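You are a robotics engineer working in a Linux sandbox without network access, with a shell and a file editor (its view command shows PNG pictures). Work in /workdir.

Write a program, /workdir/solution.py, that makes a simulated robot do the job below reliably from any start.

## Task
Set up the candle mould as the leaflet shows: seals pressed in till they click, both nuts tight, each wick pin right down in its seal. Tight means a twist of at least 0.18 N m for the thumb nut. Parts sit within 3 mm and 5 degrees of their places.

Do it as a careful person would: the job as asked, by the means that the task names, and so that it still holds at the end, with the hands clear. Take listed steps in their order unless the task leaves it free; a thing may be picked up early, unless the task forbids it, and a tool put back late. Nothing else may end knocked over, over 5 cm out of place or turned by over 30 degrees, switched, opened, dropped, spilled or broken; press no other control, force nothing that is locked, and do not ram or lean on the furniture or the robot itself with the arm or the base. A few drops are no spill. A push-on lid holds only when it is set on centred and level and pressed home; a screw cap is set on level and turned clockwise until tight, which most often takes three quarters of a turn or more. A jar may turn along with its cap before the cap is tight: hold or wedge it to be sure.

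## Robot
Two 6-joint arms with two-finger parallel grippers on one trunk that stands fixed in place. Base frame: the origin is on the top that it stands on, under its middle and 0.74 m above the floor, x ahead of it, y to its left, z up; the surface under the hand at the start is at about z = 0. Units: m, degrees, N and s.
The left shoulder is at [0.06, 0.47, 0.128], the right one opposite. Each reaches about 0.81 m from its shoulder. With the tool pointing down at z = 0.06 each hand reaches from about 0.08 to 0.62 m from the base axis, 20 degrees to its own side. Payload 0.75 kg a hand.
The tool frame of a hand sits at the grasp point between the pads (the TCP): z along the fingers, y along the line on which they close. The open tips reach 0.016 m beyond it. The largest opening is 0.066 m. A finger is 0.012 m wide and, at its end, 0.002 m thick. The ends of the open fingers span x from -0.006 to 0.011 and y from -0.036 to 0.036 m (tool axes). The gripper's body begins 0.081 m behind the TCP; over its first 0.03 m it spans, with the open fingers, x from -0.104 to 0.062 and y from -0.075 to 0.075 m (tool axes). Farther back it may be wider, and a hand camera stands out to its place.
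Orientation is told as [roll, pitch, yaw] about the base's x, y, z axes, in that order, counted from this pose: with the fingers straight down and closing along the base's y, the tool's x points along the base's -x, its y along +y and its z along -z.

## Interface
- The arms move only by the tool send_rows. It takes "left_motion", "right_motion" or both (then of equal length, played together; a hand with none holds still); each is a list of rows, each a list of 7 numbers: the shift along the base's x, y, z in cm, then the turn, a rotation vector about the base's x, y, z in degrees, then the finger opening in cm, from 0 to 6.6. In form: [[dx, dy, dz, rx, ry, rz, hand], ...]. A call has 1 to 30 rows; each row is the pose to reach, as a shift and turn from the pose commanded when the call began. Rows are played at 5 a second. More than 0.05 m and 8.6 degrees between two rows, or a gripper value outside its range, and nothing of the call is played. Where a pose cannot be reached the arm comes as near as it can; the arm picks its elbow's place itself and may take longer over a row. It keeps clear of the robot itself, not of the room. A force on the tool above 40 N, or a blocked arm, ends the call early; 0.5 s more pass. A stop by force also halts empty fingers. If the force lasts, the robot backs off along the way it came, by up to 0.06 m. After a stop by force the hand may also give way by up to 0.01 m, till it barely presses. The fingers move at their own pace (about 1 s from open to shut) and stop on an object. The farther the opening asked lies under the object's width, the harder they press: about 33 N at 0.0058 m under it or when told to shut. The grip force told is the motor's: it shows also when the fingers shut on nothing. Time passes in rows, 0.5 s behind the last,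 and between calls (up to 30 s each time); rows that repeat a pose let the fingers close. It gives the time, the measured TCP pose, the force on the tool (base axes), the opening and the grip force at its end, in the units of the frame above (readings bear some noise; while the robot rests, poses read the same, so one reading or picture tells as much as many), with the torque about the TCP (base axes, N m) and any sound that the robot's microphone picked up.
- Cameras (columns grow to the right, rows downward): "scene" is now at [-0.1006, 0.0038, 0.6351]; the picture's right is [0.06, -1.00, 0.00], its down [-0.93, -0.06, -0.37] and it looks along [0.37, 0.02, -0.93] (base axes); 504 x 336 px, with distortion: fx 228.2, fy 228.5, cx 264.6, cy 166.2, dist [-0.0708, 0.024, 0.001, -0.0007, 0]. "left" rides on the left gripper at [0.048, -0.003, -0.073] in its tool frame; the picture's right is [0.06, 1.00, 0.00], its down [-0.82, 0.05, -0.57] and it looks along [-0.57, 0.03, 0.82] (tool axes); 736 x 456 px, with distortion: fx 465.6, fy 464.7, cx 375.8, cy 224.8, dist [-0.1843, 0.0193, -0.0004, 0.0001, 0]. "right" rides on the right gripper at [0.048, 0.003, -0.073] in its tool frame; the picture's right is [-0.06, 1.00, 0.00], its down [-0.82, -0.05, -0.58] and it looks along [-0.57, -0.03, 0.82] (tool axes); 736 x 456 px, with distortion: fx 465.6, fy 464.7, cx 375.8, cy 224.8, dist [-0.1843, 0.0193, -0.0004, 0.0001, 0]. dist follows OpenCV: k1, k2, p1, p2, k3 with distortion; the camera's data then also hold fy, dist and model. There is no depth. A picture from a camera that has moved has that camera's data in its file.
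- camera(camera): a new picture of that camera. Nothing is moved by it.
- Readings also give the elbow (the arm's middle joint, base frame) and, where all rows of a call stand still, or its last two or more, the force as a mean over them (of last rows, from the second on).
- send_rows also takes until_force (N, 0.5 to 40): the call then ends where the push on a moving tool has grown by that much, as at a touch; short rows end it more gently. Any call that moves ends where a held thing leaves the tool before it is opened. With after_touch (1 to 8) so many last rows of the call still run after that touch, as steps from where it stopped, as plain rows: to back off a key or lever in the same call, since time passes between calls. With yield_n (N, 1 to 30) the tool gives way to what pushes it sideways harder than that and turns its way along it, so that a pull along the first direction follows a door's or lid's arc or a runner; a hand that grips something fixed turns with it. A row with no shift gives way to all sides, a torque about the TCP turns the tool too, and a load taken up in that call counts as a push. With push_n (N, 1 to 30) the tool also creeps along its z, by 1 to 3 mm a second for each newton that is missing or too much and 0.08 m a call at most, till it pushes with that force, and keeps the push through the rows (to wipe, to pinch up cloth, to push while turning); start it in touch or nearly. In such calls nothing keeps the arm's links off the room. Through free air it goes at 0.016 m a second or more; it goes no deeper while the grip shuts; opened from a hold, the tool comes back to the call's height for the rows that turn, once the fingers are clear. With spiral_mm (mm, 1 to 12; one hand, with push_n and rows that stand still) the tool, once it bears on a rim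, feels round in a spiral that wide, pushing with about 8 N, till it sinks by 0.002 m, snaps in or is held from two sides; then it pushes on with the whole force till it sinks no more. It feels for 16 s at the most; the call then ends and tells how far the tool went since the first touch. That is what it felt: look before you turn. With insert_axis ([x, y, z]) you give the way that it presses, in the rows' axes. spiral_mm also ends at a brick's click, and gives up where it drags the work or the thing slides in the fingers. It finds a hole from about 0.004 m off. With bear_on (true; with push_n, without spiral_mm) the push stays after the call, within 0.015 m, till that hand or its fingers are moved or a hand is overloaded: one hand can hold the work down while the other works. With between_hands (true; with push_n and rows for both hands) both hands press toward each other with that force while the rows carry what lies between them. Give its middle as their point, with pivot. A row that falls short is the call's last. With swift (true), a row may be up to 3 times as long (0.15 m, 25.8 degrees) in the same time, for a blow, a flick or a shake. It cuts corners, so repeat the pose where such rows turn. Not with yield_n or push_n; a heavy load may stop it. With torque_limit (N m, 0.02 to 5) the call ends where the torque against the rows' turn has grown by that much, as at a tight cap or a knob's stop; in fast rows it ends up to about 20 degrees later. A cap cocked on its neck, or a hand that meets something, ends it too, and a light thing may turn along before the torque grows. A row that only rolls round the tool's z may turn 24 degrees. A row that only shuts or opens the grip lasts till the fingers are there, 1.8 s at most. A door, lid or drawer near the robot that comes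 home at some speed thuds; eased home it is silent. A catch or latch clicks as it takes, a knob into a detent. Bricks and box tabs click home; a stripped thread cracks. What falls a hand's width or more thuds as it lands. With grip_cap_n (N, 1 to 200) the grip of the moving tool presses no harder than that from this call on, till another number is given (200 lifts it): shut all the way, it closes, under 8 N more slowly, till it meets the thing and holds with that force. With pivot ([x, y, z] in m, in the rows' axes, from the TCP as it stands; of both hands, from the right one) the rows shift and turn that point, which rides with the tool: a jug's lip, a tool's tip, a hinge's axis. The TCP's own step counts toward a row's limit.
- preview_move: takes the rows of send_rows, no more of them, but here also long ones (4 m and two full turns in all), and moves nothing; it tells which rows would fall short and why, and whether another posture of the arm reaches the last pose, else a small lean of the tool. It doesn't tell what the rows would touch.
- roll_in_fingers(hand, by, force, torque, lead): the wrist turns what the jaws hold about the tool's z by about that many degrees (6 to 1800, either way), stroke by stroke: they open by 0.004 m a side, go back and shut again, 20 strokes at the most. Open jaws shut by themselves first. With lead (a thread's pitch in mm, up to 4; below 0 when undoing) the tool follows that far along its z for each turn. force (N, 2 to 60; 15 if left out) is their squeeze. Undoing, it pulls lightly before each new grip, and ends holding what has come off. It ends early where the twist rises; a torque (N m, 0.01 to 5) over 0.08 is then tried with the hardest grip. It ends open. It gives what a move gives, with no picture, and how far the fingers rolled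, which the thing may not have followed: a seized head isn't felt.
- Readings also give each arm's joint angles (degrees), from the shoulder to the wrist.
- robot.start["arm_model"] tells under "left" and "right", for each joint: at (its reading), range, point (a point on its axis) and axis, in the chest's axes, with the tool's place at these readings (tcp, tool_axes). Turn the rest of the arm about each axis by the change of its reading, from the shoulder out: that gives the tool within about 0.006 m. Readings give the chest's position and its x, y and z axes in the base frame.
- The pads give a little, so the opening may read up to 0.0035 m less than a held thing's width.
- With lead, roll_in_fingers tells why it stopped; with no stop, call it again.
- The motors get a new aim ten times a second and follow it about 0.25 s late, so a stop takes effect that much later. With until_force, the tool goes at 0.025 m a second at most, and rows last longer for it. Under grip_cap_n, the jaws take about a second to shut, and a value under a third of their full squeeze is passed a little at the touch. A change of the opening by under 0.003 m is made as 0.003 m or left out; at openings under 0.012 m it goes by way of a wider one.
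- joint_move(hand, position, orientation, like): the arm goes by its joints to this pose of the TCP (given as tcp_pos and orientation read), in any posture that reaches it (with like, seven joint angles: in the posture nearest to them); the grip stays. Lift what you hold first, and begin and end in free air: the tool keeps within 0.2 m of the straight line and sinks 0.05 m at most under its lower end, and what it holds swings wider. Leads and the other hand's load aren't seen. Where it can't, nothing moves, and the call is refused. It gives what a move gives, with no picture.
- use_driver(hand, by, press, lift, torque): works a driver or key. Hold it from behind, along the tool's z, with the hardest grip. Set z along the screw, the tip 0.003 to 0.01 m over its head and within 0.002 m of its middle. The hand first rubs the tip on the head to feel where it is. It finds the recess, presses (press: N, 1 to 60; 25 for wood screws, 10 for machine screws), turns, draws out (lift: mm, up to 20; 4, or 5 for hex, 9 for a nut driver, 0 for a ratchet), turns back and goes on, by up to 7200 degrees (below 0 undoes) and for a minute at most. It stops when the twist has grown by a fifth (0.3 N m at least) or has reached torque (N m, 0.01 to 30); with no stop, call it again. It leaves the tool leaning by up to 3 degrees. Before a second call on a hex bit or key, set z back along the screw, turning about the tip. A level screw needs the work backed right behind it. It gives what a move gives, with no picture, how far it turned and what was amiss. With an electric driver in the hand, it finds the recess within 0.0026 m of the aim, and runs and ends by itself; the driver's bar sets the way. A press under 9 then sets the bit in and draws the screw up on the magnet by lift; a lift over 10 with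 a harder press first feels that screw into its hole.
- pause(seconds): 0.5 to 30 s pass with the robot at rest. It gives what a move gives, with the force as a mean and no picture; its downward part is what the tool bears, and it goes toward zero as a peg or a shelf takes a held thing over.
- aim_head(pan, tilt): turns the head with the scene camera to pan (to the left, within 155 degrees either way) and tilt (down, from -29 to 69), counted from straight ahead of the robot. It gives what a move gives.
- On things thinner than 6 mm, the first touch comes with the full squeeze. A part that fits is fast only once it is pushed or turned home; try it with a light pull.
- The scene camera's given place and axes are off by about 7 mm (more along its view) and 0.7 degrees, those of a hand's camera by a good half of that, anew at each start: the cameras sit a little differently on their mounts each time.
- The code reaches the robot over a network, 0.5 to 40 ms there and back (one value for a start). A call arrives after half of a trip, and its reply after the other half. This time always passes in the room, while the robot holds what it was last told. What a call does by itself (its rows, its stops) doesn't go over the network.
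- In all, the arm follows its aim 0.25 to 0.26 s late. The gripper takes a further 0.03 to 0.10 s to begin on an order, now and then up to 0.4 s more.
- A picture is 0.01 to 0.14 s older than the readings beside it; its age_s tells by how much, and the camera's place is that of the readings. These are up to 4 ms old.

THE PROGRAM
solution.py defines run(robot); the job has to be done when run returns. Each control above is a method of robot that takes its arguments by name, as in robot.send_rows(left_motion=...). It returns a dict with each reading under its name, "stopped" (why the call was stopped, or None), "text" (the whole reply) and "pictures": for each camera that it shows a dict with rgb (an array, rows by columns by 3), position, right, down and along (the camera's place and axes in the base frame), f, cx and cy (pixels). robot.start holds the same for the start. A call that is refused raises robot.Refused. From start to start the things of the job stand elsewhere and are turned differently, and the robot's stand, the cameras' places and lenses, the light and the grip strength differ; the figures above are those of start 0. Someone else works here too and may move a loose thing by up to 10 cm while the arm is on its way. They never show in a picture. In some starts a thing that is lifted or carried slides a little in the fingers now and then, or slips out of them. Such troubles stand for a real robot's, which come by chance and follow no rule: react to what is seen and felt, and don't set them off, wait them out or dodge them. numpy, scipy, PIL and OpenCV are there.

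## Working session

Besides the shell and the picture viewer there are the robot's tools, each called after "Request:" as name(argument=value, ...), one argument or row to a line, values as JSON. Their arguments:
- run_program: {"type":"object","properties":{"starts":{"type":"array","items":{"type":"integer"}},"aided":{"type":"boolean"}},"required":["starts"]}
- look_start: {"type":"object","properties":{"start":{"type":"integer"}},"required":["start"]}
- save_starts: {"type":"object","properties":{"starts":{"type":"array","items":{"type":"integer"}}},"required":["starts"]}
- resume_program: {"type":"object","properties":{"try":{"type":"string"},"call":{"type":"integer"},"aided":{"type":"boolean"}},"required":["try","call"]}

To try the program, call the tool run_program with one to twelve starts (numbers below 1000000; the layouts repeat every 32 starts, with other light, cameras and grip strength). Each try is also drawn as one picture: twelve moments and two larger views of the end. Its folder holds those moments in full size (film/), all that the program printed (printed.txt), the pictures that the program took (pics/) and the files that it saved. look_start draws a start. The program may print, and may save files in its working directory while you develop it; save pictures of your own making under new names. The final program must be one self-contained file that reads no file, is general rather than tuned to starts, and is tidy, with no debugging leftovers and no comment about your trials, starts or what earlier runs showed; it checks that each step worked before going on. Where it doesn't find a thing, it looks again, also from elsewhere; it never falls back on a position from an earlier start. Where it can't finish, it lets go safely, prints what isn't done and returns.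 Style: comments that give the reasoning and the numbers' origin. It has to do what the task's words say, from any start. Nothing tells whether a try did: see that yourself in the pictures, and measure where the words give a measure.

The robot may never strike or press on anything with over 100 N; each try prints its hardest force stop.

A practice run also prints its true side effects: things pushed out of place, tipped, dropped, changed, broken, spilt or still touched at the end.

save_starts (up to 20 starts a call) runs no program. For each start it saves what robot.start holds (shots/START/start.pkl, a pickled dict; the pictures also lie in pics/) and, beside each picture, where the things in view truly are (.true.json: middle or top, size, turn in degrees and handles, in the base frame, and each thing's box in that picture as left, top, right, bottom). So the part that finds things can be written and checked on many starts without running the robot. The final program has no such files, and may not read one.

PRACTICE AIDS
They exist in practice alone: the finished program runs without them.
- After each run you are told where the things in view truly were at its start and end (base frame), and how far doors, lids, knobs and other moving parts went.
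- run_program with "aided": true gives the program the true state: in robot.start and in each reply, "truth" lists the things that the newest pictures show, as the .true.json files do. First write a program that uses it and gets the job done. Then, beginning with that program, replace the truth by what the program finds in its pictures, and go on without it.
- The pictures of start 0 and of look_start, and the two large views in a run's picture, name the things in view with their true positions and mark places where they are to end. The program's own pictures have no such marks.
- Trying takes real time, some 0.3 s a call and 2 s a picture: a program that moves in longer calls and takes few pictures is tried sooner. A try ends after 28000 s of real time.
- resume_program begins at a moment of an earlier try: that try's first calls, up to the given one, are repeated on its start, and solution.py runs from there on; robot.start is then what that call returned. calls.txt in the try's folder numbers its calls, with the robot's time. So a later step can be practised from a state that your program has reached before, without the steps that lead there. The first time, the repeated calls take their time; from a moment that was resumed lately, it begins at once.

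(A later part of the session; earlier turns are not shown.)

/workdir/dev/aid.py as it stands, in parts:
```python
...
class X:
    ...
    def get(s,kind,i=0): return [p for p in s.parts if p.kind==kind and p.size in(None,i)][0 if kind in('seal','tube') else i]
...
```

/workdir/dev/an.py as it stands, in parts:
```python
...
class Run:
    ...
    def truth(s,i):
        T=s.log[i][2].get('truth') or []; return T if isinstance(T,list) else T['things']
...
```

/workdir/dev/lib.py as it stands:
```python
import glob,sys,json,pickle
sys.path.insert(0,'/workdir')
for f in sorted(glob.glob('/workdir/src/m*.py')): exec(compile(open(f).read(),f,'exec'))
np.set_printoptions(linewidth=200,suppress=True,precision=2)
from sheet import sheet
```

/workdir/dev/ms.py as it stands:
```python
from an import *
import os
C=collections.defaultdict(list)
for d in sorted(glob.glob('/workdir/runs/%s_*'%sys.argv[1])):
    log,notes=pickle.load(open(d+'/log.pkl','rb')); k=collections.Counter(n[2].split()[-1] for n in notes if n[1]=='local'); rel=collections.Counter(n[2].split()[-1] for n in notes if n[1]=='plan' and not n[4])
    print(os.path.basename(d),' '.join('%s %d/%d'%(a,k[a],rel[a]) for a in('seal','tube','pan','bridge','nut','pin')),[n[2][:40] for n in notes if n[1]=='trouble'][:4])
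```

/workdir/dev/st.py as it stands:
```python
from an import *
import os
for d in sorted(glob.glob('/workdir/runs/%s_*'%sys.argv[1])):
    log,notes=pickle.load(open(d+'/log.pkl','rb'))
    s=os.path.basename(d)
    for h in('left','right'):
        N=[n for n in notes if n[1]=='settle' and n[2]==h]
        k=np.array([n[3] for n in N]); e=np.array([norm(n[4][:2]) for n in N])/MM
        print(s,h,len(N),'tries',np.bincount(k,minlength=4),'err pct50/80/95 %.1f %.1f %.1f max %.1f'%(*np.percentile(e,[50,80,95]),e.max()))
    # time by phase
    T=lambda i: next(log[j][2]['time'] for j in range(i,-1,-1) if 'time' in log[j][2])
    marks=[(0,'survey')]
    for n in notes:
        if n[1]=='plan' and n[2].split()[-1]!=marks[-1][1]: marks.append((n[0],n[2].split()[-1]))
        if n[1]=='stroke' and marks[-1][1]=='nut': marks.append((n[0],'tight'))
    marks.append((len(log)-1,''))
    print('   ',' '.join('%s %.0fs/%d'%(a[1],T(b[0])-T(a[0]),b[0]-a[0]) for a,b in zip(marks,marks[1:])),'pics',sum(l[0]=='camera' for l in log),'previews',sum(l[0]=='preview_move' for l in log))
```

```bash
cd /workdir; cat src/m5_see.py; cat dev/devtail.py; cat build.py
```

```text
# ---------------------------------------------------------------------------
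# Pictures
# ---------------------------------------------------------------------------

def ramp(x, a, b):
    return np.clip((x - a) / (b - a), 0, 1)


def colour_cues(image):
    """Maps from 0 to 255 of how red, green, ... each pixel is. Hues are log ratios of the
    channels, which shading leaves alone, and the wooden top sets the white balance."""
    red, green, blue = cv2.split(np.log(image + 5))
    warm, cool = red - green, blue - green
    wood = ((warm > 0.1) & (warm < 0.6) & (cool < -0.25) & (cool > -0.9) & (green > 4))[::4, ::4]
    if wood.mean() > 0.1:
        warm += 0.26 - np.median(warm[::4, ::4][wood])
        cool -= 0.39 + np.median(cool[::4, ::4][wood])
    cues = {"red": ramp(warm, 0.45, 0.75),
            "green": ramp(warm, 0.08, -0.06) * ramp(cool, 0.25, 0.12),
            "blue": ramp(cool, -0.05, 0.2) * ramp(warm, 0, -0.12),
            "yellow": ramp(cool, -0.58, -0.85) * ramp(warm, 0.75, 0.55),
            "white": ramp(cool, -0.32, -0.2) * ramp(warm, -0.05, 0.03) * ramp(green, 4, 4.4),
            "dark": ramp((red + green + blue) / 3, 5.6, 1.6)}
    return {name: np.uint8(cue * 255) for name, cue in cues.items()}


class View:
    """A picture with the camera's pose; `depth` tells where the robot itself is in the way."""

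    def __init__(self, picture, at, slack=5 * MM):
        """slack is how far off its place the view may show a thing."""
        self.pose, self.slack, self.dist = at, slack, picture["dist"]
        self.rgb = picture["rgb"]  # DEV
        self.focal = np.array([picture["f"], picture["fy"]])
        self.centre = np.array([picture["cx"], picture["cy"]])
        image = cv2.GaussianBlur(np.float32(picture["rgb"]), (0, 0), 0.8)
        self.size = np.array(image.shape[1::-1])
        self.depth = np.full(image.shape[:2], 255, np.uint8)       # centimetres
        self.cues = {**colour_cues(image), "any": image}

    def depths(self, P):
        return (P - self.pose[:3, 3]) @ self.pose[:3, 2]

    def sharpness(self, P):
        """How much the view counts at these points: fully from 1.2 pixels a millimetre on, and
        less where it grazes the table."""
        ray = self.pose[:3, 3] - P
        distance = np.linalg.norm(ray, axis=-1)
        return np.float32(np.minimum(self.focal[0] / 1200 / distance, 1) * ramp(ray[..., 2] / distance, 0.1, 0.8))

    def project(self, P):
        L = apply(inverse(self.pose), P)
        z = np.maximum(L[..., 2], 1e-4)
        x, y = L[..., 0] / z, L[..., 1] / z
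        k1, k2, p1, p2, _ = self.dist
        r = np.minimum(x * x + y * y, 2)          # the lens model holds no farther out
        g = 1 + k1 * r + k2 * r * r
        return np.stack([x * g + 2 * p1 * x * y + p2 * (r + 2 * x * x),
                         y * g + 2 * p2 * x * y + p1 * (r + 2 * y * y)], -1) * self.focal + self.centre

    @staticmethod
    def sample(image, uv, how=cv2.INTER_LINEAR):
        """uv has the shape (rows, columns, 2)."""
        return np.float32(cv2.remap(image, np.float32(uv), None, how, borderMode=cv2.BORDER_REPLICATE))

    def block(self, polygon, depth=0.0, grow=0):
        layer = np.full_like(self.depth, 255)
        corners, level = np.int32(np.clip(polygon, -9000, 9000)), int(depth * 100)
        cv2.fillPoly(layer, [corners], level)
        cv2.polylines(layer, [corners], True, level, 2 * grow + 1)
        np.minimum(self.depth, layer, out=self.depth)

    def block_balls(self, balls):
        depths = self.depths(balls[:, :3])
        for k in np.argsort(-depths):
            uv = self.project(balls[k, :3])
            if depths[k] > 0.05 and np.abs(uv - self.centre).max() < 600:
                radius = int(self.focal[0] * balls[k, 3] / depths[k]) + 1
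                cv2.circle(self.depth, np.int32(uv).tolist(), radius, int(depths[k] * 100), -1)

    def shows(self, P, others=()):
        """Which points are in the picture and hidden neither by the robot nor by other parts."""
        uv, z = self.project(P), self.depths(P)
        seen = (z > 0.03) & ((uv > 4) & (uv < self.size - 5)).all(1)
        column, row = np.int32(uv[seen]).T
        seen[seen] = self.depth[row, column] > 100 * z[seen]
        seen[seen] = ~hidden(P[seen], self.pose[:3, 3], others)
        return seen

    def contrast(self, cue, inner, outer):
        """From 0 to 1: how much stronger the cue is at the inner pixels than at the outer."""
        image = self.cues["dark" if cue == "shade" else cue]
        a, b = self.sample(image, inner), self.sample(image, outer)
        if cue == "any":
            return np.minimum(10 * np.abs(a - b).sum(-1) / ((a + b).sum(-1) + 30), 1)
        return np.clip((a - b) / {"dark": 25, "shade": 8}.get(cue, 150), 0, 1)


# ---------------------------------------------------------------------------
# The edges by which a part is known. An edge is a cue and an array of rows: a point, the
# edge's direction there, and a point on the side where the cue is strong.
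# ---------------------------------------------------------------------------

def edge_rows(P, direction, inner):
    return np.hstack(np.broadcast_arrays(P, direction, inner))


def circle(r, z, x=0.0, outside=False):
    P, out = Cylinder(r, z, z, x).loop()
    return edge_rows(P + z * UP, np.cross(UP, out), P + z * UP + out * (MM if outside else -MM))


def flanks(rod, eye):
    """The two straight sides of a cylinder's outline."""
    d = eye[:2] - (rod.x, 0)
    half = np.arccos(min(rod.r / norm(d), 1))
    z = np.linspace(rod.z0 + MM, rod.z1 - MM, min(int((rod.z1 - rod.z0) / (2.5 * MM)), 16))
    axis = np.outer(z, UP) + (rod.x, 0, 0)
    return np.vstack([edge_rows(axis + about_z(np.arctan2(d[1], d[0]) + a)[:, 0] * rod.r, UP, axis)
                      for a in (half, -half)])


def outline(solid, eye):
    """Where a solid's silhouette runs: between a face that is seen and one that is not."""
    P, out = solid.loop()
    facing = ((eye - P) * out).sum(1) > 0
    inner = P.mean(0) + UP * (solid.z0 + solid.z1) / 2
    rows = [edge_rows(P + z * UP, np.cross(UP, out), inner)[facing != seen]
            for z, seen in ((solid.z1, eye[2] > solid.z1), (solid.z0, eye[2] < solid.z0))]
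    return np.vstack(rows + ([flanks(solid, eye)] if isinstance(solid, Cylinder) else []))


def crease(solid, z, eye):
    """The upper edge of the sides that are well in view; shading alone marks it."""
    P, out = solid.loop()
    return edge_rows(P + z * UP, np.cross(UP, out), P.mean(0))[((eye - P) * out).sum(1) > 0.2 * norm(eye)][::2]


def seen_through(rows, r, z, x, eye):
    """The rows whose sight lines pass through a level circle."""
    through = rows[:, :2] + (eye[:2] - rows[:, :2]) * (z - rows[:, 2:3]) / (eye[2] - rows[:, 2:3])
    return rows[np.linalg.norm(through - (x, 0), axis=1) < r]


def bore(r, z0, z1, x, eye):
    """The outline of what is seen through a hole in a plate."""
    return np.vstack([seen_through(circle(r, z, x, outside=True), r, other, x, eye) for z, other in ((z0, z1), (z1, z0))])


def clear_of(rows, solids, eye, beyond=0.0, grow=0.5 * MM):
    """The rows whose sight lines, drawn on `beyond` the edge, meet none of the solids."""
    for solid in solids:
        rows = rows[~solid.hides(rows[:, :3] + beyond * (rows[:, :3] - eye), eye, grow)]
    return rows


def joint_outline(solids, eye):
    """The silhouette of several solids together."""
    return np.vstack([clear_of(outline(s, eye), [o for o in solids if o is not s], eye, 1, 0) for s in solids])


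def edges_of(part, eye):
    """The edges that an eye, given in the part's frame, sees of it. The sizes are those of the
    edges as they show, bevels included, fitted to pictures from all sides."""
    above = bool(eye[2] > part.height)
    if part.kind == "base":
        slab, posts = Box((-115, 115), (-40, 40), (2, 19), 8), part.solids[1:]
        sockets = np.vstack([circle(r + 1.8 * MM, 18.1 * MM, x) for r, x in zip(TUBE_R, SOCKET_X)])
        return [("green", clear_of(outline(slab, eye), posts, eye, 1, 1.5 * MM)),
                ("any", clear_of(crease(slab, 19.6 * MM, eye), posts, eye, 0, 1.5 * MM)),
                ("shade", clear_of(sockets, posts, eye, 0, 1.5 * MM)),
                ("any", np.vstack([flanks(Cylinder(3.9 * MM, 0.03, 0.149, post.x), eye) for post in posts]))]
    if part.kind == "seal":
        flange, plug = Cylinder(part.r + MM, 0, 15.3 * MM), Cylinder(part.r - 2.3 * MM, 15 * MM, 24.3 * MM)
        crown, funnel = Cylinder(part.r - 4.4 * MM, 24 * MM, part.height), part.r - 5.3 * MM
        hole = seen_through(circle(1.8 * MM, 18.3 * MM), funnel - MM, part.height, 0, eye)
        shading = [crease(flange, 15.2 * MM, eye), circle(funnel, 26.6 * MM)[::2]] * (norm(eye) < 0.2)
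        return [("red", joint_outline([flange, plug, crown], eye))] + above * [("dark", hole)] + [("any", rows) for rows in shading]
    if part.kind == "tube":
        # Polished steel mirrors its surroundings: only the rim stands out, and the inside is
        # dark only while the lower end is shut.
        # Glare widens the rim by half a pixel a side, and from farther than 0.2 m its outer edge
        # blurs into the inner.
        distance = norm(eye - part.height * UP)
        glare = 1.1 * MM * distance
        rim = [("any" if part.held or part.placed else "dark", circle(part.r - 1.61 * MM - glare, part.height))]
        rim += (distance < 0.2) * [("any", circle(part.r - 0.24 * MM + glare, part.height))]
        return above * rim + part.held * [("any", outline(part.solids[0], eye)[::2])]
    if part.kind == "pan":
        walls = [Box((-111, 111), y, (0, 22)) for y in ((-29, -26), (26, 29))]
        walls += [Box(x, (-29, 29), (0, 22)) for x in ((-111, -84), (84, 111))]
        holes = np.vstack([bore(r - 2.33 * MM, 4 * MM, 7.8 * MM, x, eye) for r, x in zip(TUBE_R, SOCKET_X)])
        wells = [Box(x, (-26, 26), (0, 0)).loop() for x in ((-108, -87.5), (-85, 85), (87.5, 108))]
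        rim = np.vstack([edge_rows(P, np.cross(UP, out), P - MM * out) for P, out in wells])
        return [("blue", outline(Box((-111, 111), (-28.85, 28.85), (0, 21)), eye)),
                ("any", clear_of(holes, walls, eye)[::1 + 3 * part.placed])] + (above and norm(eye) < 0.4) * [("shade", carried(rim[::2], pose(p=21.6 * MM * UP)))]
    if part.kind == "bridge":
        holes = [circle(1.9 * MM, 12.8 * MM, x) for x in SOCKET_X]
        holes += [circle(4.3 * MM, 14 * MM, x) for x in (-POST_X, POST_X) if not part.placed]
        return [("yellow", outline(part.solids[0], eye))] + above * [("dark", np.vstack(holes))]
    if part.kind == "nut":
        # The brass top may glint white, or stand against the yellow bridge.
        knurl = joint_outline([Cylinder(13.65 * MM, 5.5 * MM, 15 * MM), Cylinder(13.3 * MM, 15 * MM, part.height)], eye)
        return [("yellow", knurl[::2]), ("any", knurl[1::2]), ("any", circle(13.3 * MM, part.height)[::2]),
                ("any" if part.held or part.placed else "dark", circle(4.24 * MM, part.height))]
    if part.kind == "pin":
        head = [Cylinder(6.75 * MM, 114 * MM, 130 * MM), Cylinder(5.1 * MM, 130 * MM, part.height)]
        # The shaft is a mirror. Its blunt end shows plainly only against the dark inside of the pan.
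        tip = circle(1.3 * MM, 0, outside=True)
        tip = np.repeat(tip[tip[:, :2] @ eye[:2] > 0.2 * MM * norm(eye[:2])], 3, axis=0)
        shaft = flanks(Cylinder(1.5 * MM, 4 * MM, 110 * MM), eye)
        return [("dark", joint_outline(head, eye))] + part.held * [("any", clear_of(shaft, head, eye)), ("dark", tip)]
    t = np.linspace(0, 1, 24)[:, None]
    corners = np.array([(-0.21, 0, 0.15), (-0.21, 0, 0), (0.21, 0, 0), (0.21, 0, 0.15)])
    return [("white", np.vstack([edge_rows(a + t * (b - a), b - a, (0, 0, 0.1)) for a, b in zip(corners, corners[1:])]))]


def carried(rows, M):
    return np.hstack([apply(M, rows[:, :3]), rows[:, 3:6] @ M[:3, :3].T, apply(M, rows[:, 6:])])


def edges_in(view, parts, others):
    """The edges of some parts that the view shows, in the base frame, and what share they are
    of those that it would show with nothing in the way."""
    found, total = [], 1e-9
    for part in parts:
        rest = [p for p in others if p is not part]
        for cue, rows in edges_of(part, apply(inverse(part.pose), view.pose[:3, 3])):
            total += len(rows)
            rows = carried(rows, part.pose @ np.diag([1, part.squash, 1, 1]))
            rows = rows[view.shows(rows[:, :3], rest)]
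            if len(rows):
                found.append((cue, rows))
    return found, sum(len(rows) for _, rows in found) / total


# ---------------------------------------------------------------------------
# Fitting edges to a picture
# ---------------------------------------------------------------------------

class Fit:
    """Moves edges as one body till they lie on the picture's. The motion is a twist in `frame`:
    first searched for over +-spread, then refined under a prior of +-sigma. Afterwards `motion`
    is that motion in the base frame, `support` the share of the edges that the picture bears
    out (`supports` edge by edge) and `information` the inverse covariance of the twist."""

    def __init__(self, view, edges, frame, sigma, spread, reaches=(4, 3, 2, 2)):
        self.view, self.frame, self.count = view, frame, sum(len(rows) for _, rows in edges)
        self.x, self.support, self.information = np.zeros(6), 0.0, np.zeros((6, 6))
        self.supports = []
        if self.count >= 8:
            self.rows = carried(np.vstack([rows for _, rows in edges]), inverse(frame))
            ends = np.cumsum([0] + [len(rows) for _, rows in edges])
            self.groups = [(cue, slice(a, b)) for (cue, _), a, b in zip(edges, ends, ends[1:])]
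            self.search(np.array(spread, float))
            for reach in reaches:
                self.refine(np.array(sigma), reach)
            uv, normal, _ = self.lay()
            borne = self.contrast(uv[:, None], normal[:, None], 1.8)[:, 0] * self.snug
            self.support, self.supports = borne.mean(), [borne[rows].mean() for _, rows in self.groups]
        self.motion = frame @ twist(self.x) @ inverse(frame)

    def lay(self):
        """The edge points' pixels, their outward normals, and pixel motion per unit of twist."""
        at = lambda P, x: self.view.project(apply(self.frame @ twist(x), P))
        P = self.rows[:, :3]
        uv = at(P, self.x)
        along = at(P + 1e-5 * self.rows[:, 3:6], self.x) - uv
        normal = along[:, ::-1] * (1, -1) / (np.linalg.norm(along, axis=1, keepdims=True) + 1e-15)
        inward = at(P + 0.01 * (self.rows[:, 6:] - P), self.x) - uv
        normal *= np.where((normal * inward).sum(1) > 0, -1, 1)[:, None]
        return uv, normal, np.stack([at(P, self.x + d) - uv for d in 1e-6 * np.eye(6)], -1) / 1e-6

    def contrast(self, uv, normal, width):
        return np.vstack([self.view.contrast(cue, uv[rows] - width * normal[rows], uv[rows] + width * normal[rows])
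                          for cue, rows in self.groups])

    def search(self, spread):
        """Tries a grid of twists, as fine as 1500 tries allow, then finer ones round the best."""
        while spread.any():
            uv, normal, J = self.lay()
            pixels = spread * np.sqrt((J ** 2).sum(1).mean(0))
            width = 1.5
            while np.prod(2 * np.ceil(pixels / width) + 1) > 1500:
                width *= 1.2
            steps = np.ceil(pixels / width).astype(int)
            grid = np.array(list(itertools.product(*[np.arange(-n, n + 1) / max(n, 1) for n in steps])))
            score = self.contrast(uv[:, None] + (J @ (grid * spread).T).transpose(0, 2, 1), normal[:, None], width).mean(0)
            self.x = self.x + spread * grid[np.argmax(score - 0.01 * (grid ** 2).sum(1))]
            spread = np.minimum(1.5 * spread / np.maximum(steps, 1), 0.7 * spread) * (width > 2)

    def refine(self, sigma, reach):
        """Each point looks `reach` pixels along its normal for the steepest change of colour
        that has the right cue; the twist is then solved for with outliers weighted down."""
        uv, normal, J = self.lay()
        J = (J * normal[:, :, None]).sum(1)
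        t = np.arange(-reach - 1, reach + 1.1, 0.5)
        line = uv[:, None] + t[:, None] * normal[:, None]
        profile = sum(self.view.sample(self.view.cues["any"], line + k * normal[:, None, ::-1] * (1, -1)) for k in (-1, 0, 1)) / 3
        slope = np.linalg.norm(profile[:, 2:] - profile[:, :-2], axis=2)
        before, peak, after = slope[:, :-2], slope[:, 1:-1], slope[:, 2:]
        cue = 0.1 + 0.9 * self.contrast(line[:, 2:-2], normal[:, None], 1.8)
        merit = ((peak >= before) & (peak > after)) * np.sqrt(peak) * cue * np.exp(-(t[2:-2] / reach) ** 2)
        best = np.arange(len(uv)), merit.argmax(1)
        a, b, c = before[best], peak[best], after[best]
        offset = t[2:-2][best[1]] + np.clip(0.25 * (a - c) / (a - 2 * b + c - 1e-6), -0.5, 0.5)
        trust = (merit[best] > 0) * np.minimum(b / 5, 1) * np.sqrt(cue[best])
        step = np.zeros(6)
        for _ in range(4):
            w = trust / (1 + ((offset - J @ step) / (0.3 * reach)) ** 2)      # per square pixel
            self.information = J.T @ (J * w[:, None])
            step = np.linalg.solve(self.information + np.diag(sigma ** -2.0),
                                   J.T @ (w * offset) - self.x / sigma ** 2)
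        self.x = self.x + step
        # Real edges lie within half a pixel and 0.2 mm of the model's.
        play = 0.5 + 0.2 * MM * self.view.focal[0] / norm(apply(self.frame, self.rows[:, :3].mean(0)) - self.view.pose[:3, 3])
        self.snug = (merit[best] > 0) * np.exp(-0.5 * ((offset - J @ step) / play) ** 2)
        self.found, self.normal, self.w, self.left = uv + offset[:, None] * normal, normal, w, offset - J @ step  # DEV

# ---- development wrapper ----
import pickle, time, traceback, os, sys
np.set_printoptions(linewidth=250,suppress=True,precision=2)
class Rec:
    def __init__(s,r):
        s.r=r; s.start=r.start; s.Refused=r.Refused; s.log=[('start',{},s.slim(r.start))]; s.notes=[]; s.trace=open('trace.txt','w')
    def slim(s,r):
        r={k:v for k,v in r.items() if k!='text'}
        if r.get('pictures'): r['pictures']={c:{k:v for k,v in p.items() if k!='rgb'} for c,p in r['pictures'].items()}
        return r
    def dump(s):
        pickle.dump((s.log,s.notes),open('log.pkl','wb'))
    def note(s,*a):
        s.notes.append((len(s.log)-1,)+a)
        if a[0] in('plan','find','trouble'): s.dump()
        if a[0] in('plan','trouble'): print(len(s.log)-1,a[:6],'cpu %.0f'%time.process_time(),file=s.trace,flush=True)
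    def __getattr__(s,name):
        f=getattr(s.r,name)
        def g(**k):
            try: r=f(**k)
            except s.Refused as e: s.log.append((name,k,{'refused':str(e)})); print('REFUSED',name,e); raise
            s.log.append((name,k,s.slim(r)))
            if r.get('stopped') and 'torque grew' not in r['stopped']: print('  [%d]'%(len(s.log)-1),r['stopped'][:150])
            if r.get('heard') and r['heard']!='snap': print('  [%d] heard'%(len(s.log)-1),r['heard'])
            return r
        return g
def run(robot):
    global NOTE
    rec=Rec(robot); t=time.time(); NOTE=rec.note
    try: main(rec)
    except Exception: traceback.print_exc(file=sys.stdout)
    finally:
        rec.dump(); print('real %.0f cpu %.0f calls %d'%(time.time()-t,time.process_time(),len(rec.log)))
import sys,glob,re
src='\n\n'.join(open(f).read() for f in sorted(glob.glob('/workdir/src/m*.py')))
if sys.argv[1]=='final':
    src='\n'.join(l for l in src.split('\n') if not l.endswith('# DEV'))
else:
    src='import os\nos.environ["OPENBLAS_NUM_THREADS"]="1"\n'+src+'\nmain=globals().get("run")\n'+open('/workdir/dev/devtail.py').read()+''.join(open('/workdir/dev/'+f).read() for f in sys.argv[2:])
open('/workdir/solution.py','w').write(src); compile(src,'solution.py','exec'); print(len(src.split('\n')),'lines')
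```

```bash
cd /workdir; ls runs | tail -22; cd dev; python3 st.py 036; python3 ms.py 036; python3 sl.py 036
```

```text
031_start9
032_start2
033_start2
034_start2
035_start17
035_start18
035_start19
035_start21
035_start22
035_start23
035_start24
035_start26
036_start18
036_start26
036_start27
036_start28
036_start29
036_start31
036_start35
036_start52
036_start57
036_start62
036_start18 left 37 tries [11  9  2 15] err pct50/80/95 0.5 1.0 1.5 max 1.7
036_start18 right 31 tries [14  4  2 11] err pct50/80/95 0.5 1.1 1.8 max 2.1
    survey 145s/54 seal 145s/78 tube 140s/87 pan 72s/46 bridge 51s/38 nut 55s/26 tight 80s/49 nut 88s/43 tight 224s/166 pin 180s/95 pics 69 previews 49
036_start26 left 38 tries [14  6  2 16] err pct50/80/95 0.6 0.8 1.0 max 1.3
036_start26 right 28 tries [ 7  4  7 10] err pct50/80/95 0.6 0.9 1.6 max 2.1
    survey 130s/67 seal 128s/74 tube 121s/79 pan 50s/29 bridge 50s/33 nut 69s/40 tight 90s/52 nut 76s/45 tight 240s/181 pin 163s/91 pics 67 previews 72
036_start27 left 39 tries [15  6  2 16] err pct50/80/95 0.6 0.8 1.6 max 2.2
036_start27 right 26 tries [ 8  2  4 12] err pct50/80/95 0.5 0.9 1.2 max 1.6
    survey 156s/55 seal 148s/91 tube 114s/73 pan 51s/29 bridge 53s/31 nut 44s/25 tight 86s/51 nut 99s/51 tight 232s/173 pin 161s/87 pics 66 previews 46
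036_start28 left 15 tries [4 4 1 6] err pct50/80/95 0.5 0.8 1.7 max 2.1
036_start28 right 21 tries [11  2  4  4] err pct50/80/95 0.5 0.7 1.2 max 1.6
    survey 137s/54 seal 149s/78 tube 175s/104 pan 63s/42 bridge 35s/27 nut 51s/27 tight 72s/44 nut 140s/51 pics 72 previews 37
036_start29 left 40 tries [21  4  2 13] err pct50/80/95 0.5 0.7 1.6 max 2.0
036_start29 right 25 tries [ 8  4  3 10] err pct50/80/95 0.6 1.3 1.4 max 1.8
    survey 150s/60 seal 122s/76 tube 106s/73 pan 65s/41 bridge 61s/34 nut 50s/28 tight 84s/49 nut 71s/41 tight 229s/187 pin 147s/83 pics 69 previews 63
036_start31 left 38 tries [14  8  3 13] err pct50/80/95 0.5 1.3 2.8 max 3.6
036_start31 right 28 tries [13  3  2 10] err pct50/80/95 0.6 1.2 1.7 max 1.8
    survey 161s/61 seal 142s/77 tube 126s/80 pan 36s/24 bridge 39s/29 nut 42s/22 tight 82s/50 nut 105s/52 tight 221s/167 pin 180s/101 pics 65 previews 49
036_start35 left 40 tries [17  4  6 13] err pct50/80/95 0.5 1.0 1.6 max 2.3
036_start35 right 26 tries [14  3  2  7] err pct50/80/95 0.5 0.8 0.8 max 0.9
    survey 309s/79 seal 164s/92 tube 131s/80 pan 44s/27 bridge 36s/27 nut 53s/28 tight 69s/42 nut 95s/47 tight 231s/180 pin 163s/89 pics 74 previews 59
036_start52 left 36 tries [13  7  4 12] err pct50/80/95 0.5 0.9 1.4 max 1.7
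036_start52 right 28 tries [11  7  2  8] err pct50/80/95 0.6 0.9 1.1 max 2.2
    survey 186s/64 seal 149s/79 tube 111s/72 pan 41s/25 bridge 36s/27 nut 45s/23 tight 76s/46 nut 91s/48 tight 239s/186 pin 168s/92 pics 66 previews 52
036_start57 left 42 tries [16  8  2 16] err pct50/80/95 0.4 0.8 1.4 max 1.9
036_start57 right 22 tries [11  3  1  7] err pct50/80/95 0.4 0.7 1.2 max 3.2
    survey 156s/57 seal 121s/76 tube 111s/72 pan 47s/28 bridge 54s/35 nut 54s/24 tight 81s/47 nut 76s/45 tight 223s/168 pin 160s/87 pics 63 previews 58
036_start62 left 39 tries [11 12  4 12] err pct50/80/95 0.6 0.9 1.4 max 2.4
036_start62 right 26 tries [ 7  5  1 13] err pct50/80/95 0.8 1.5 1.9 max 2.2
    survey 154s/54 seal 151s/77 tube 159s/96 pan 41s/25 bridge 36s/31 nut 72s/28 tight 95s/57 nut 97s/48 tight 238s/179 pin 172s/93 pics 68 previews 64
036_start18 seal 3/0 tube 4/0 pan 1/1 bridge 2/0 nut 2/1 pin 3/0 []
036_start26 seal 3/0 tube 3/0 pan 1/0 bridge 1/0 nut 2/2 pin 3/0 ['the medium tube was not where it had bee']
036_start27 seal 3/0 tube 3/0 pan 1/0 bridge 1/0 nut 2/1 pin 3/0 ['the left arm was stopped']
036_start28 seal 3/0 tube 6/0 pan 1/1 bridge 1/0 nut 1/1 pin 0/0 ['the right arm was stopped']
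036_start29 seal 3/0 tube 3/0 pan 2/0 bridge 1/0 nut 2/1 pin 3/0 ['the small seal was not where it had been']
036_start31 seal 3/0 tube 4/0 pan 1/0 bridge 1/0 nut 2/1 pin 4/0 []
036_start35 seal 3/0 tube 4/0 pan 1/0 bridge 1/0 nut 2/1 pin 3/0 ['the fingers did not close on the large s']
036_start52 seal 3/0 tube 3/0 pan 1/0 bridge 1/0 nut 2/1 pin 3/0 []
036_start57 seal 3/0 tube 3/0 pan 1/0 bridge 1/0 nut 2/1 pin 3/0 []
036_start62 seal 3/0 tube 3/0 pan 1/0 bridge 1/0 nut 2/1 pin 3/0 ['the left arm was stopped', 'the large tube was not where it had been']
036_start18 15 []
036_start26 15 []
036_start27 15 ['64 small seal [-14.  -0.  25.] t0 F1', '104 medium seal [ 3.  1. -0.] t0 F13', '591 pin [-0.  2.  2.] t2 F19']
036_start28 11 ['120 large seal [-2. -0. -2.] t0 F24', '139 small tube [ 3. -0.  1.] t0 F6', '205 large tube [-3.  1.  0.] t16 F12', '211 large tube [ 3. -1. -1.] t1 F30', '383 nut [52. 67. -1.] t0 F4']
036_start29 14 []
036_start31 14 ['573 pin [ 0.  3. -1.] t1 F20']
036_start35 15 ['159 large seal [-4. -0. -3.] t0 F26']
036_start52 14 []
036_start57 14 []
036_start62 15 ['161 medium tube [ 6. -0. 39.] t0 F1']
```

```bash
cd /workdir; cat dev/an.py dev/rs.py dev/mk.py; for d in runs/036*; do echo == $d; cat $d/printed.txt | cut -c1-220; done; ls runs/036_start28
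```

```text
from lib import *
exec(open('/workdir/dev/aid.py').read().split('RISE=')[0])
class Run:
    def __init__(s,name):
        s.dir=glob.glob(f'/workdir/runs/{name}')[0]; s.log,s.notes=pickle.load(open(s.dir+'/log.pkl','rb')); s.files={}
        for cam in('scene','left','right'):
            F=sorted(glob.glob(f'{s.dir}/pics/*_{cam}.png'),key=lambda f:int(f.split('/')[-1].split('_')[0])); I=[i for i,e in enumerate(s.log) if cam in (e[2].get('pictures') or {})]
            s.files.update({(i,cam):f for i,f in zip(I,F)})
    def truth(s,i):
        T=s.log[i][2].get('truth') or []; return T if isinstance(T,list) else T['things']
    def reading(s,i):
        while 'left_tcp_pos' not in s.log[i][2]: i-=1
        return s.log[i][2]
    def picture(s,i):
        cam,p=next(iter(s.log[i][2]['pictures'].items())); return cam,{**p,'rgb':cv2.imread(s.files[i,cam])[:,:,::-1].copy()}
    def view(s,i):
        cam,p=s.picture(i); n=next(n for n in s.notes if n[0]==i and n[1]=='view'); v=View(p,n[3]); v.tool=n[4]; v.cam=cam; v.i=i
        if cam!='scene': v.opening=s.reading(i)[cam+'_opening']; hide_fingers(v,v.tool,v.opening)
        return v
    def gauge(s):
        c=[n for n in s.notes if n[1]=='calibration']
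        if not c: return np.eye(4)
        for i in range(len(s.log)):
            b=[p for p in parts_from_truth(s.truth(i)) if p.kind=='base']
            if b: return c[-1][4]@inverse(b[0].pose)
        return np.eye(4)
def tw(x): return '(%s|%s)'%(' '.join('%.1f'%v for v in x[:3]/MM),' '.join('%.1f'%v for v in x[3:]/DEG))
def timeline(r,lo=0,hi=99999,skip=()):
    G=inverse(r.gauge())
    def versus(i,name,at):
        while i>0 and not r.truth(i): i-=1
        kind,size=next((v for k,v in NAMES.items() if Part(*v).name==name),(None,None))
        if kind is None: return ''
        m=apply(G@at,(0,0,Part(kind,size).height/2)); T=[t for t in r.truth(i) if NAMES.get(t['name'])==(kind,size)]
        if not T: return 'no truth'
        t=min(T,key=lambda t:norm(m-t['centre'])); return 'err %s tilt %.1f/%s'%(((m-t['centre'])/MM).round(1),tilt_of(at)/DEG,t['tilt'])
    for n in r.notes:
        i,k,a=n[0],n[1],n[2:]
        if not lo<=i<=hi or k in skip or k in('follow','offer','view'): continue
        t='%d %.0fs %s'%(i,r.reading(i)['time'],k)
        if k=='settle': print(t,a[1],tw(a[2]))
        elif k=='calibration': print(t,' '.join('%s%.1f/%.2f'%(h[0],m,s) for h,m,s in a[0]),[(o/DEG).round(1).tolist() for o,_,_ in a[1]])
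        elif k=='find': print(t,'missing',a[0],'hints',np.round(a[1],2).tolist())
        elif k=='plan': print('==',t,a[0],'cost %.1f'%a[1],*a[2:5],a[5][:3,3].round(3))
        elif k=='measure': print(t,a[0],'flip %.0f sup %.2f n %d'%a[1:4],'moved',tw(gap(a[5],a[4])),versus(i,a[0],a[4]))
        elif k=='grip': print(t,a[0],'short %.1f F %.0f'%(a[1]/MM,a[2]))
        elif k=='grasp': print(t,'sup %.2f n %d'%a[1:3],tw(a[3]),versus(i,a[0],a[4]))
        elif k=='local': print(t,'sup %.2f n %d'%a[1:3],tw(a[3]))
        elif k=='stage': print(t,'%.0f'%(a[1]/MM),tw(a[2]),a[3],r.log[i][2].get('heard',''))
        elif k=='mould': print(t,tw(a[0]),'sup %.2f n %d'%a[1:3])
        elif k=='seated': print(t,a[0],'sup %.2f n %d'%a[1:3],tw(a[3]))
        elif k=='gone': print(t,'%.2f w %.2f'%a[:2],tw(a[2]))
        elif k in('first','pull'): print(t,a[0]/MM,a[1])
        elif k=='poke': print(t,tw(a[0]),a[1])
        elif k=='wrench': print(t,'%.0f %.2f'%(a[0]/DEG,a[1]),end='; ')
        elif k=='stroke': print(t,a[0],'z %.2f turn %.0f T%.2f o%.1f'%(a[1]/MM,a[2]/DEG,a[3][2],a[4]/MM))
        else: print(t,*a)
def pics(r,idx,cols=3,scale=.7,out='/workdir/v/a.png'):
    ims=[]
    for i in idx:
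        cam,p=r.picture(i); im=cv2.resize((255*(p['rgb'][:,:,::-1]/255.)**.75).astype(np.uint8),(736,456)); cv2.putText(im,'%d %s'%(i,cam),(4,20),0,.7,(0,255,255),2); ims.append(im)
    sheet(ims,cols,out,scale)
if __name__=='__main__':
    r=Run(sys.argv[1]); a=[int(x) for x in sys.argv[2:4]]; timeline(r,*a,skip=sys.argv[4].split(',') if len(sys.argv)>4 else ())

def restore(robot):
    if 'left_tcp_pos' not in robot.start: robot.start=robot.pause(seconds=.5)
    S=pickle.load(open('/workdir/dev/state.pkl','rb')); job=Job(robot); job.G=S['G']
    for a,(o,s,m) in zip(job.arms,S['cal']): a.offset,a.shoulder,a.mount=o,s,m; a.opening=min(a.read('opening'),OPEN) if a.read('grip_force')<10 else 0
    for name,at,placed in S['things']:
        p=next(p for p in [job.base,job.leaflet,job.block]+job.kit if p.name==name and p.pose is None); p.pose,p.placed=at,placed
    job.head_mount=S['head']; x,y=S['base0'][:2,3]
    job.area=(np.abs(TABLE[..., 0] - x) < 0.36) & (np.abs(TABLE[..., 1] - y) < 0.53)
    job.neighbours=[Box((-200, 300), (-800, -515), (0, 110)).balls(0.02) + (x, y, 0, 0)]
    NOTE("calibration",[],S['cal'],S['base0'])
    return job
def truth(job,*names):
    T=job.link.latest.get('truth') or []; T=T if isinstance(T,list) else T['things']
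    return [t for t in T if any(n in t['name'] for n in names)]
def say(job,arm,tag,*names):
    print(tag,'T%.2f o%.1f q%.0f'%(arm.read('torque')[2],arm.read('opening')/MM,arm.q_read()[5]/DEG),job.link.latest.get('heard',''),' | '.join('%d,%d,%d t%d y%d'%(*(np.array(t['centre'])*1000).round(),t['tilt'],t['yaw']) for t in truth(job,*names)))
# mk.py RUN CALL : state for resume
from ds import *
r=Run(sys.argv[1]); call=int(sys.argv[2]); cal=[n for n in r.notes if n[1]=='calibration'][-1]; G=r.gauge()
S={'cal':cal[3],'base0':cal[4],'G':G}
n=[n for n in r.notes if n[1]=='view' and n[2]=='scene' and n[0]>cal[0]][0]; p=r.log[n[0]][2]['pictures']['scene']
raw=pose(Rotation.from_matrix(np.array([p[k] for k in('right','down','along')]).T).as_matrix(),p['position'])
later=[m for m in r.notes if m[1]=='view' and m[2]=='scene' and m[0]>n[0]]
if later:
    p=r.log[later[0][0]][2]['pictures']['scene']; S['head']=inverse(pose(Rotation.from_matrix(np.array([p[k] for k in('right','down','along')]).T).as_matrix(),p['position']))@later[0][3]
else: S['head']=np.eye(4)
f=[n for n in r.notes if n[1]=='find' and not n[2]][0]; known=[[name,at] for name,at in f[4]]
pins=np.array([at[:2,3] for name,at in known if name=='pin']); al=np.linalg.svd(pins-pins.mean(0))[2][0]; known.append(['block',upright(*pins.mean(0),np.arctan2(al[1],al[0]))])
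# follow each thing through the truth
for i in range(f[0],call+1):
    T=[t for t in r.truth(i) if t['name'] in NAMES]
    for name in {t['name'] for t in T}:
        P=Part(*NAMES[name]); mine=[k for k in known if k[0]==P.name]; ts=[t for t in T if t['name']==name]
        ats=[G@upright(*t['centre'][:2],t['yaw']*DEG,t['centre'][2]-P.height/2 if t['foot_top_z'][0]>.006 else t['foot_top_z'][0]) for t in ts]
        best=min(itertools.permutations(range(len(mine)),len(ats)),key=lambda pm:sum(norm(mine[j][1][:3,3]-a[:3,3])**.5 for j,a in zip(pm,ats)))
        for j,a in zip(best,ats): mine[j][1]=a
B=[at for name,at in known if name=='base'][0]
for k in known:
    kind=k[0].split()[-1]; L=inverse(B)@k[1]; k.append(False)
    if kind in SEAT_Z and abs(L[1,3])<4*MM and abs(L[0,3])<.11 and -2*MM<L[2,3]-SEAT_Z[kind]<9*MM:
        x=min([0] if kind in('pan','bridge') else list(SOCKET_X)+[-POST_X,POST_X],key=lambda x:abs(x-L[0,3]))
        k[1]=B@upright(x,0,0,SEAT_Z[kind] if kind!='nut' else L[2,3]); k[2]=True
S['things']=known; pickle.dump(S,open('/workdir/dev/state.pkl','wb'))
for k in known: print(k[0],(k[1][:3,3]/MM).round(),k[2],end='; ')
== runs/036_start18
The mould is set up.
real 2480 cpu 106 calls 683
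== runs/036_start26
medium tube: the medium tube was not where it had been seen
The mould is set up.
real 2383 cpu 92 calls 692
== runs/036_start27
  [64] stopped in row 6 (left hand): the held thing left the tool; the commanded pose is now the measured one
small seal: the left arm was stopped
The mould is set up.
real 2422 cpu 95 calls 667
== runs/036_start28
  [383] stopped in row 11 (right hand): the held thing left the tool; the commanded pose is now the measured one
  [383] heard thud
nut: the right arm was stopped
Stopped: not found: nut. Steps not done: nut, tightening, pin.
real 1495 cpu 109 calls 428
== runs/036_start29
small seal: the small seal was not where it had been seen
The mould is set up.
real 2315 cpu 102 calls 673
== runs/036_start31
The mould is set up.
real 2401 cpu 85 calls 664
== runs/036_start35
large seal: the fingers did not close on the large seal
The mould is set up.
real 2543 cpu 185 calls 692
== runs/036_start52
The mould is set up.
real 2472 cpu 122 calls 663
== runs/036_start57
The mould is set up.
real 2348 cpu 99 calls 640
== runs/036_start62
  [161] stopped in row 8 (left hand): the held thing left the tool; the commanded pose is now the measured one
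medium tube: the left arm was stopped
large tube: the large tube was not where it had been seen
The mould is set up.
real 2521 cpu 129 calls 689
calls.txt
film
film.png
log.pkl
pics
printed.txt
solution.py
trace.txt
```

```bash
cd /workdir/dev; cat > so.py <<'E'
from an import *
import sys
for name,idx in (('035_start19',None),('036_start27',64),('036_start62',161),('036_start28',383)):
    r=Run(name)
    if idx is None: idx=[i for i,e in enumerate(r.log) if 'left the tool' in str(e[2].get('stopped'))][0]
    print('=====',name,idx)
    g=[n for n in r.notes if n[1]=='grip' and n[0]<idx][-1]
    for i in range(g[0],idx+4):
        k,a,rep=r.log[i]
        h='left' if 'left hand' in r.log[idx][2]['stopped'] else 'right'
        if 'time' not in rep or h+'_tcp_pos' not in rep: print(i,k); continue
        T=[t for t in r.truth(i) if g[2].split()[-1] in t['name']]
        print(i,k,list(a)[:2],'t%.1f'%rep['time'],rep[h+'_tcp_pos'],'o%.1f'%(rep[h+'_opening']*1000),rep[h+'_grip_force'],rep.get('heard',''),[(t['name'][:10],t['centre'],t['tilt']) for t in T])
E
python3 so.py | cut -c1-330
```

```text
===== 035_start19 375
374 send_rows ['left_motion'] t709.0 [0.1925, 0.0785, 0.0163] o26.8 33.2  [('thumb nut', [0.19, 0.075, 0.008], 0), ('thumb nut', [0.303, -0.128, 0.148], 0)]
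375 send_rows ['left_motion'] t712.0 [0.1913, 0.0781, 0.0623] o0.0 19.5  [('thumb nut', [0.192, 0.072, 0.008], 0), ('thumb nut', [0.303, -0.128, 0.148], 0)]
376 pause ['seconds'] t714.1 [0.1913, 0.0782, 0.0623] o0.0 20.3  [('thumb nut', [0.192, 0.072, 0.008], 0), ('thumb nut', [0.303, -0.128, 0.148], 0)]
377 send_rows ['left_motion'] t718.8 [0.3301, 0.3915, 0.2824] o0.0 20.0  [('thumb nut', [0.192, 0.072, 0.008], 0), ('thumb nut', [0.303, -0.128, 0.148], 0)]
378 send_rows ['left_motion'] t720.5 [0.2991, 0.4654, 0.3273] o0.0 20.1  [('thumb nut', [0.192, 0.072, 0.008], 0), ('thumb nut', [0.303, -0.128, 0.148], 0)]
===== 036_start27 64
63 send_rows ['left_motion'] t170.2 [0.1517, 0.2726, 0.0298] o28.2 26.9  [('small seal', [0.151, 0.278, 0.014], 0), ('medium sea', [0.34, 0.403, 0.014], 0), ('large seal', [0.14, 0.186, 0.014], 0)]
64 send_rows ['left_motion'] t172.2 [0.1517, 0.2732, 0.0585] o0.0 21.0  [('small seal', [0.151, 0.279, 0.014], 0), ('medium sea', [0.34, 0.403, 0.014], 0), ('large seal', [0.14, 0.186, 0.014], 0)]
65 pause ['seconds'] t174.3 [0.1517, 0.2732, 0.0584] o0.0 21.7  [('small seal', [0.151, 0.279, 0.014], 0), ('medium sea', [0.34, 0.403, 0.014], 0), ('large seal', [0.14, 0.186, 0.014], 0)]
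66 send_rows ['left_motion'] t178.2 [0.2994, 0.4654, 0.3224] o0.0 21.2  [('small seal', [0.151, 0.279, 0.014], 0), ('medium sea', [0.34, 0.403, 0.014], 0), ('large seal', [0.14, 0.186, 0.014], 0)]
67 joint_move ['hand', 'position'] t178.9 [0.2994, 0.4657, 0.3225] o0.0 21.0  [('small seal', [0.151, 0.279, 0.014], 0), ('medium sea', [0.34, 0.403, 0.014], 0), ('large seal', [0.14, 0.186, 0.014], 0)]
===== 036_start62 161
160 send_rows ['left_motion'] t351.7 [0.4075, 0.4044, 0.0668] o38.9 33.1  [('small moul', [0.305, 0.026, 0.069], 0), ('medium mou', [0.406, 0.404, 0.038], 0), ('large moul', [0.514, 0.299, 0.038], 0)]
161 send_rows ['left_motion'] t354.1 [0.4061, 0.4049, 0.1065] o0.0 25.7  [('small moul', [0.305, 0.026, 0.069], 0), ('medium mou', [0.405, 0.404, 0.038], 0), ('large moul', [0.514, 0.299, 0.038], 0)]
162 pause ['seconds'] t356.2 [0.4062, 0.4049, 0.1065] o0.0 25.8  [('small moul', [0.305, 0.026, 0.069], 0), ('medium mou', [0.405, 0.404, 0.038], 0), ('large moul', [0.514, 0.299, 0.038], 0)]
163 send_rows ['left_motion'] t358.8 [0.3035, 0.4686, 0.3259] o0.0 26.4  [('small moul', [0.305, 0.026, 0.069], 0), ('medium mou', [0.405, 0.404, 0.038], 0), ('large moul', [0.514, 0.299, 0.038], 0)]
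164 joint_move ['hand', 'position'] t359.6 [0.3011, 0.4687, 0.322] o0.0 26.3  [('small moul', [0.305, 0.026, 0.069], 0), ('medium mou', [0.405, 0.404, 0.038], 0), ('large moul', [0.514, 0.299, 0.038], 0)]
===== 036_start28 383
381 send_rows ['right_motion'] t695.8 [0.4614, -0.2464, 0.0208] o26.5 33.5  [('thumb nut', [0.305, -0.128, 0.148], 0), ('thumb nut', [0.461, -0.245, 0.008], 0)]
382 send_rows ['right_motion'] t698.2 [0.4611, -0.2465, 0.0642] o26.5 32.8  [('thumb nut', [0.305, -0.128, 0.148], 0), ('thumb nut', [0.461, -0.246, 0.051], 0)]
383 send_rows ['right_motion'] t704.3 [0.3828, -0.1037, 0.1768] o0.0 25.8 thud [('thumb nut', [0.305, -0.128, 0.148], 0), ('thumb nut', [0.444, -0.16, 0.014], 90)]
384 pause ['seconds'] t706.4 [0.3828, -0.1037, 0.1768] o0.0 25.6  [('thumb nut', [0.305, -0.128, 0.148], 0), ('thumb nut', [0.444, -0.16, 0.014], 90)]
385 send_rows ['right_motion'] t709.8 [0.3023, -0.4683, 0.3315] o0.0 26.7  [('thumb nut', [0.305, -0.128, 0.148], 0), ('thumb nut', [0.444, -0.16, 0.014], 90)]
386 joint_move ['hand', 'position'] t710.5 [0.3018, -0.4671, 0.3228] o0.0 25.4  [('thumb nut', [0.305, -0.128, 0.148], 0), ('thumb nut', [0.444, -0.16, 0.014], 90)]
```

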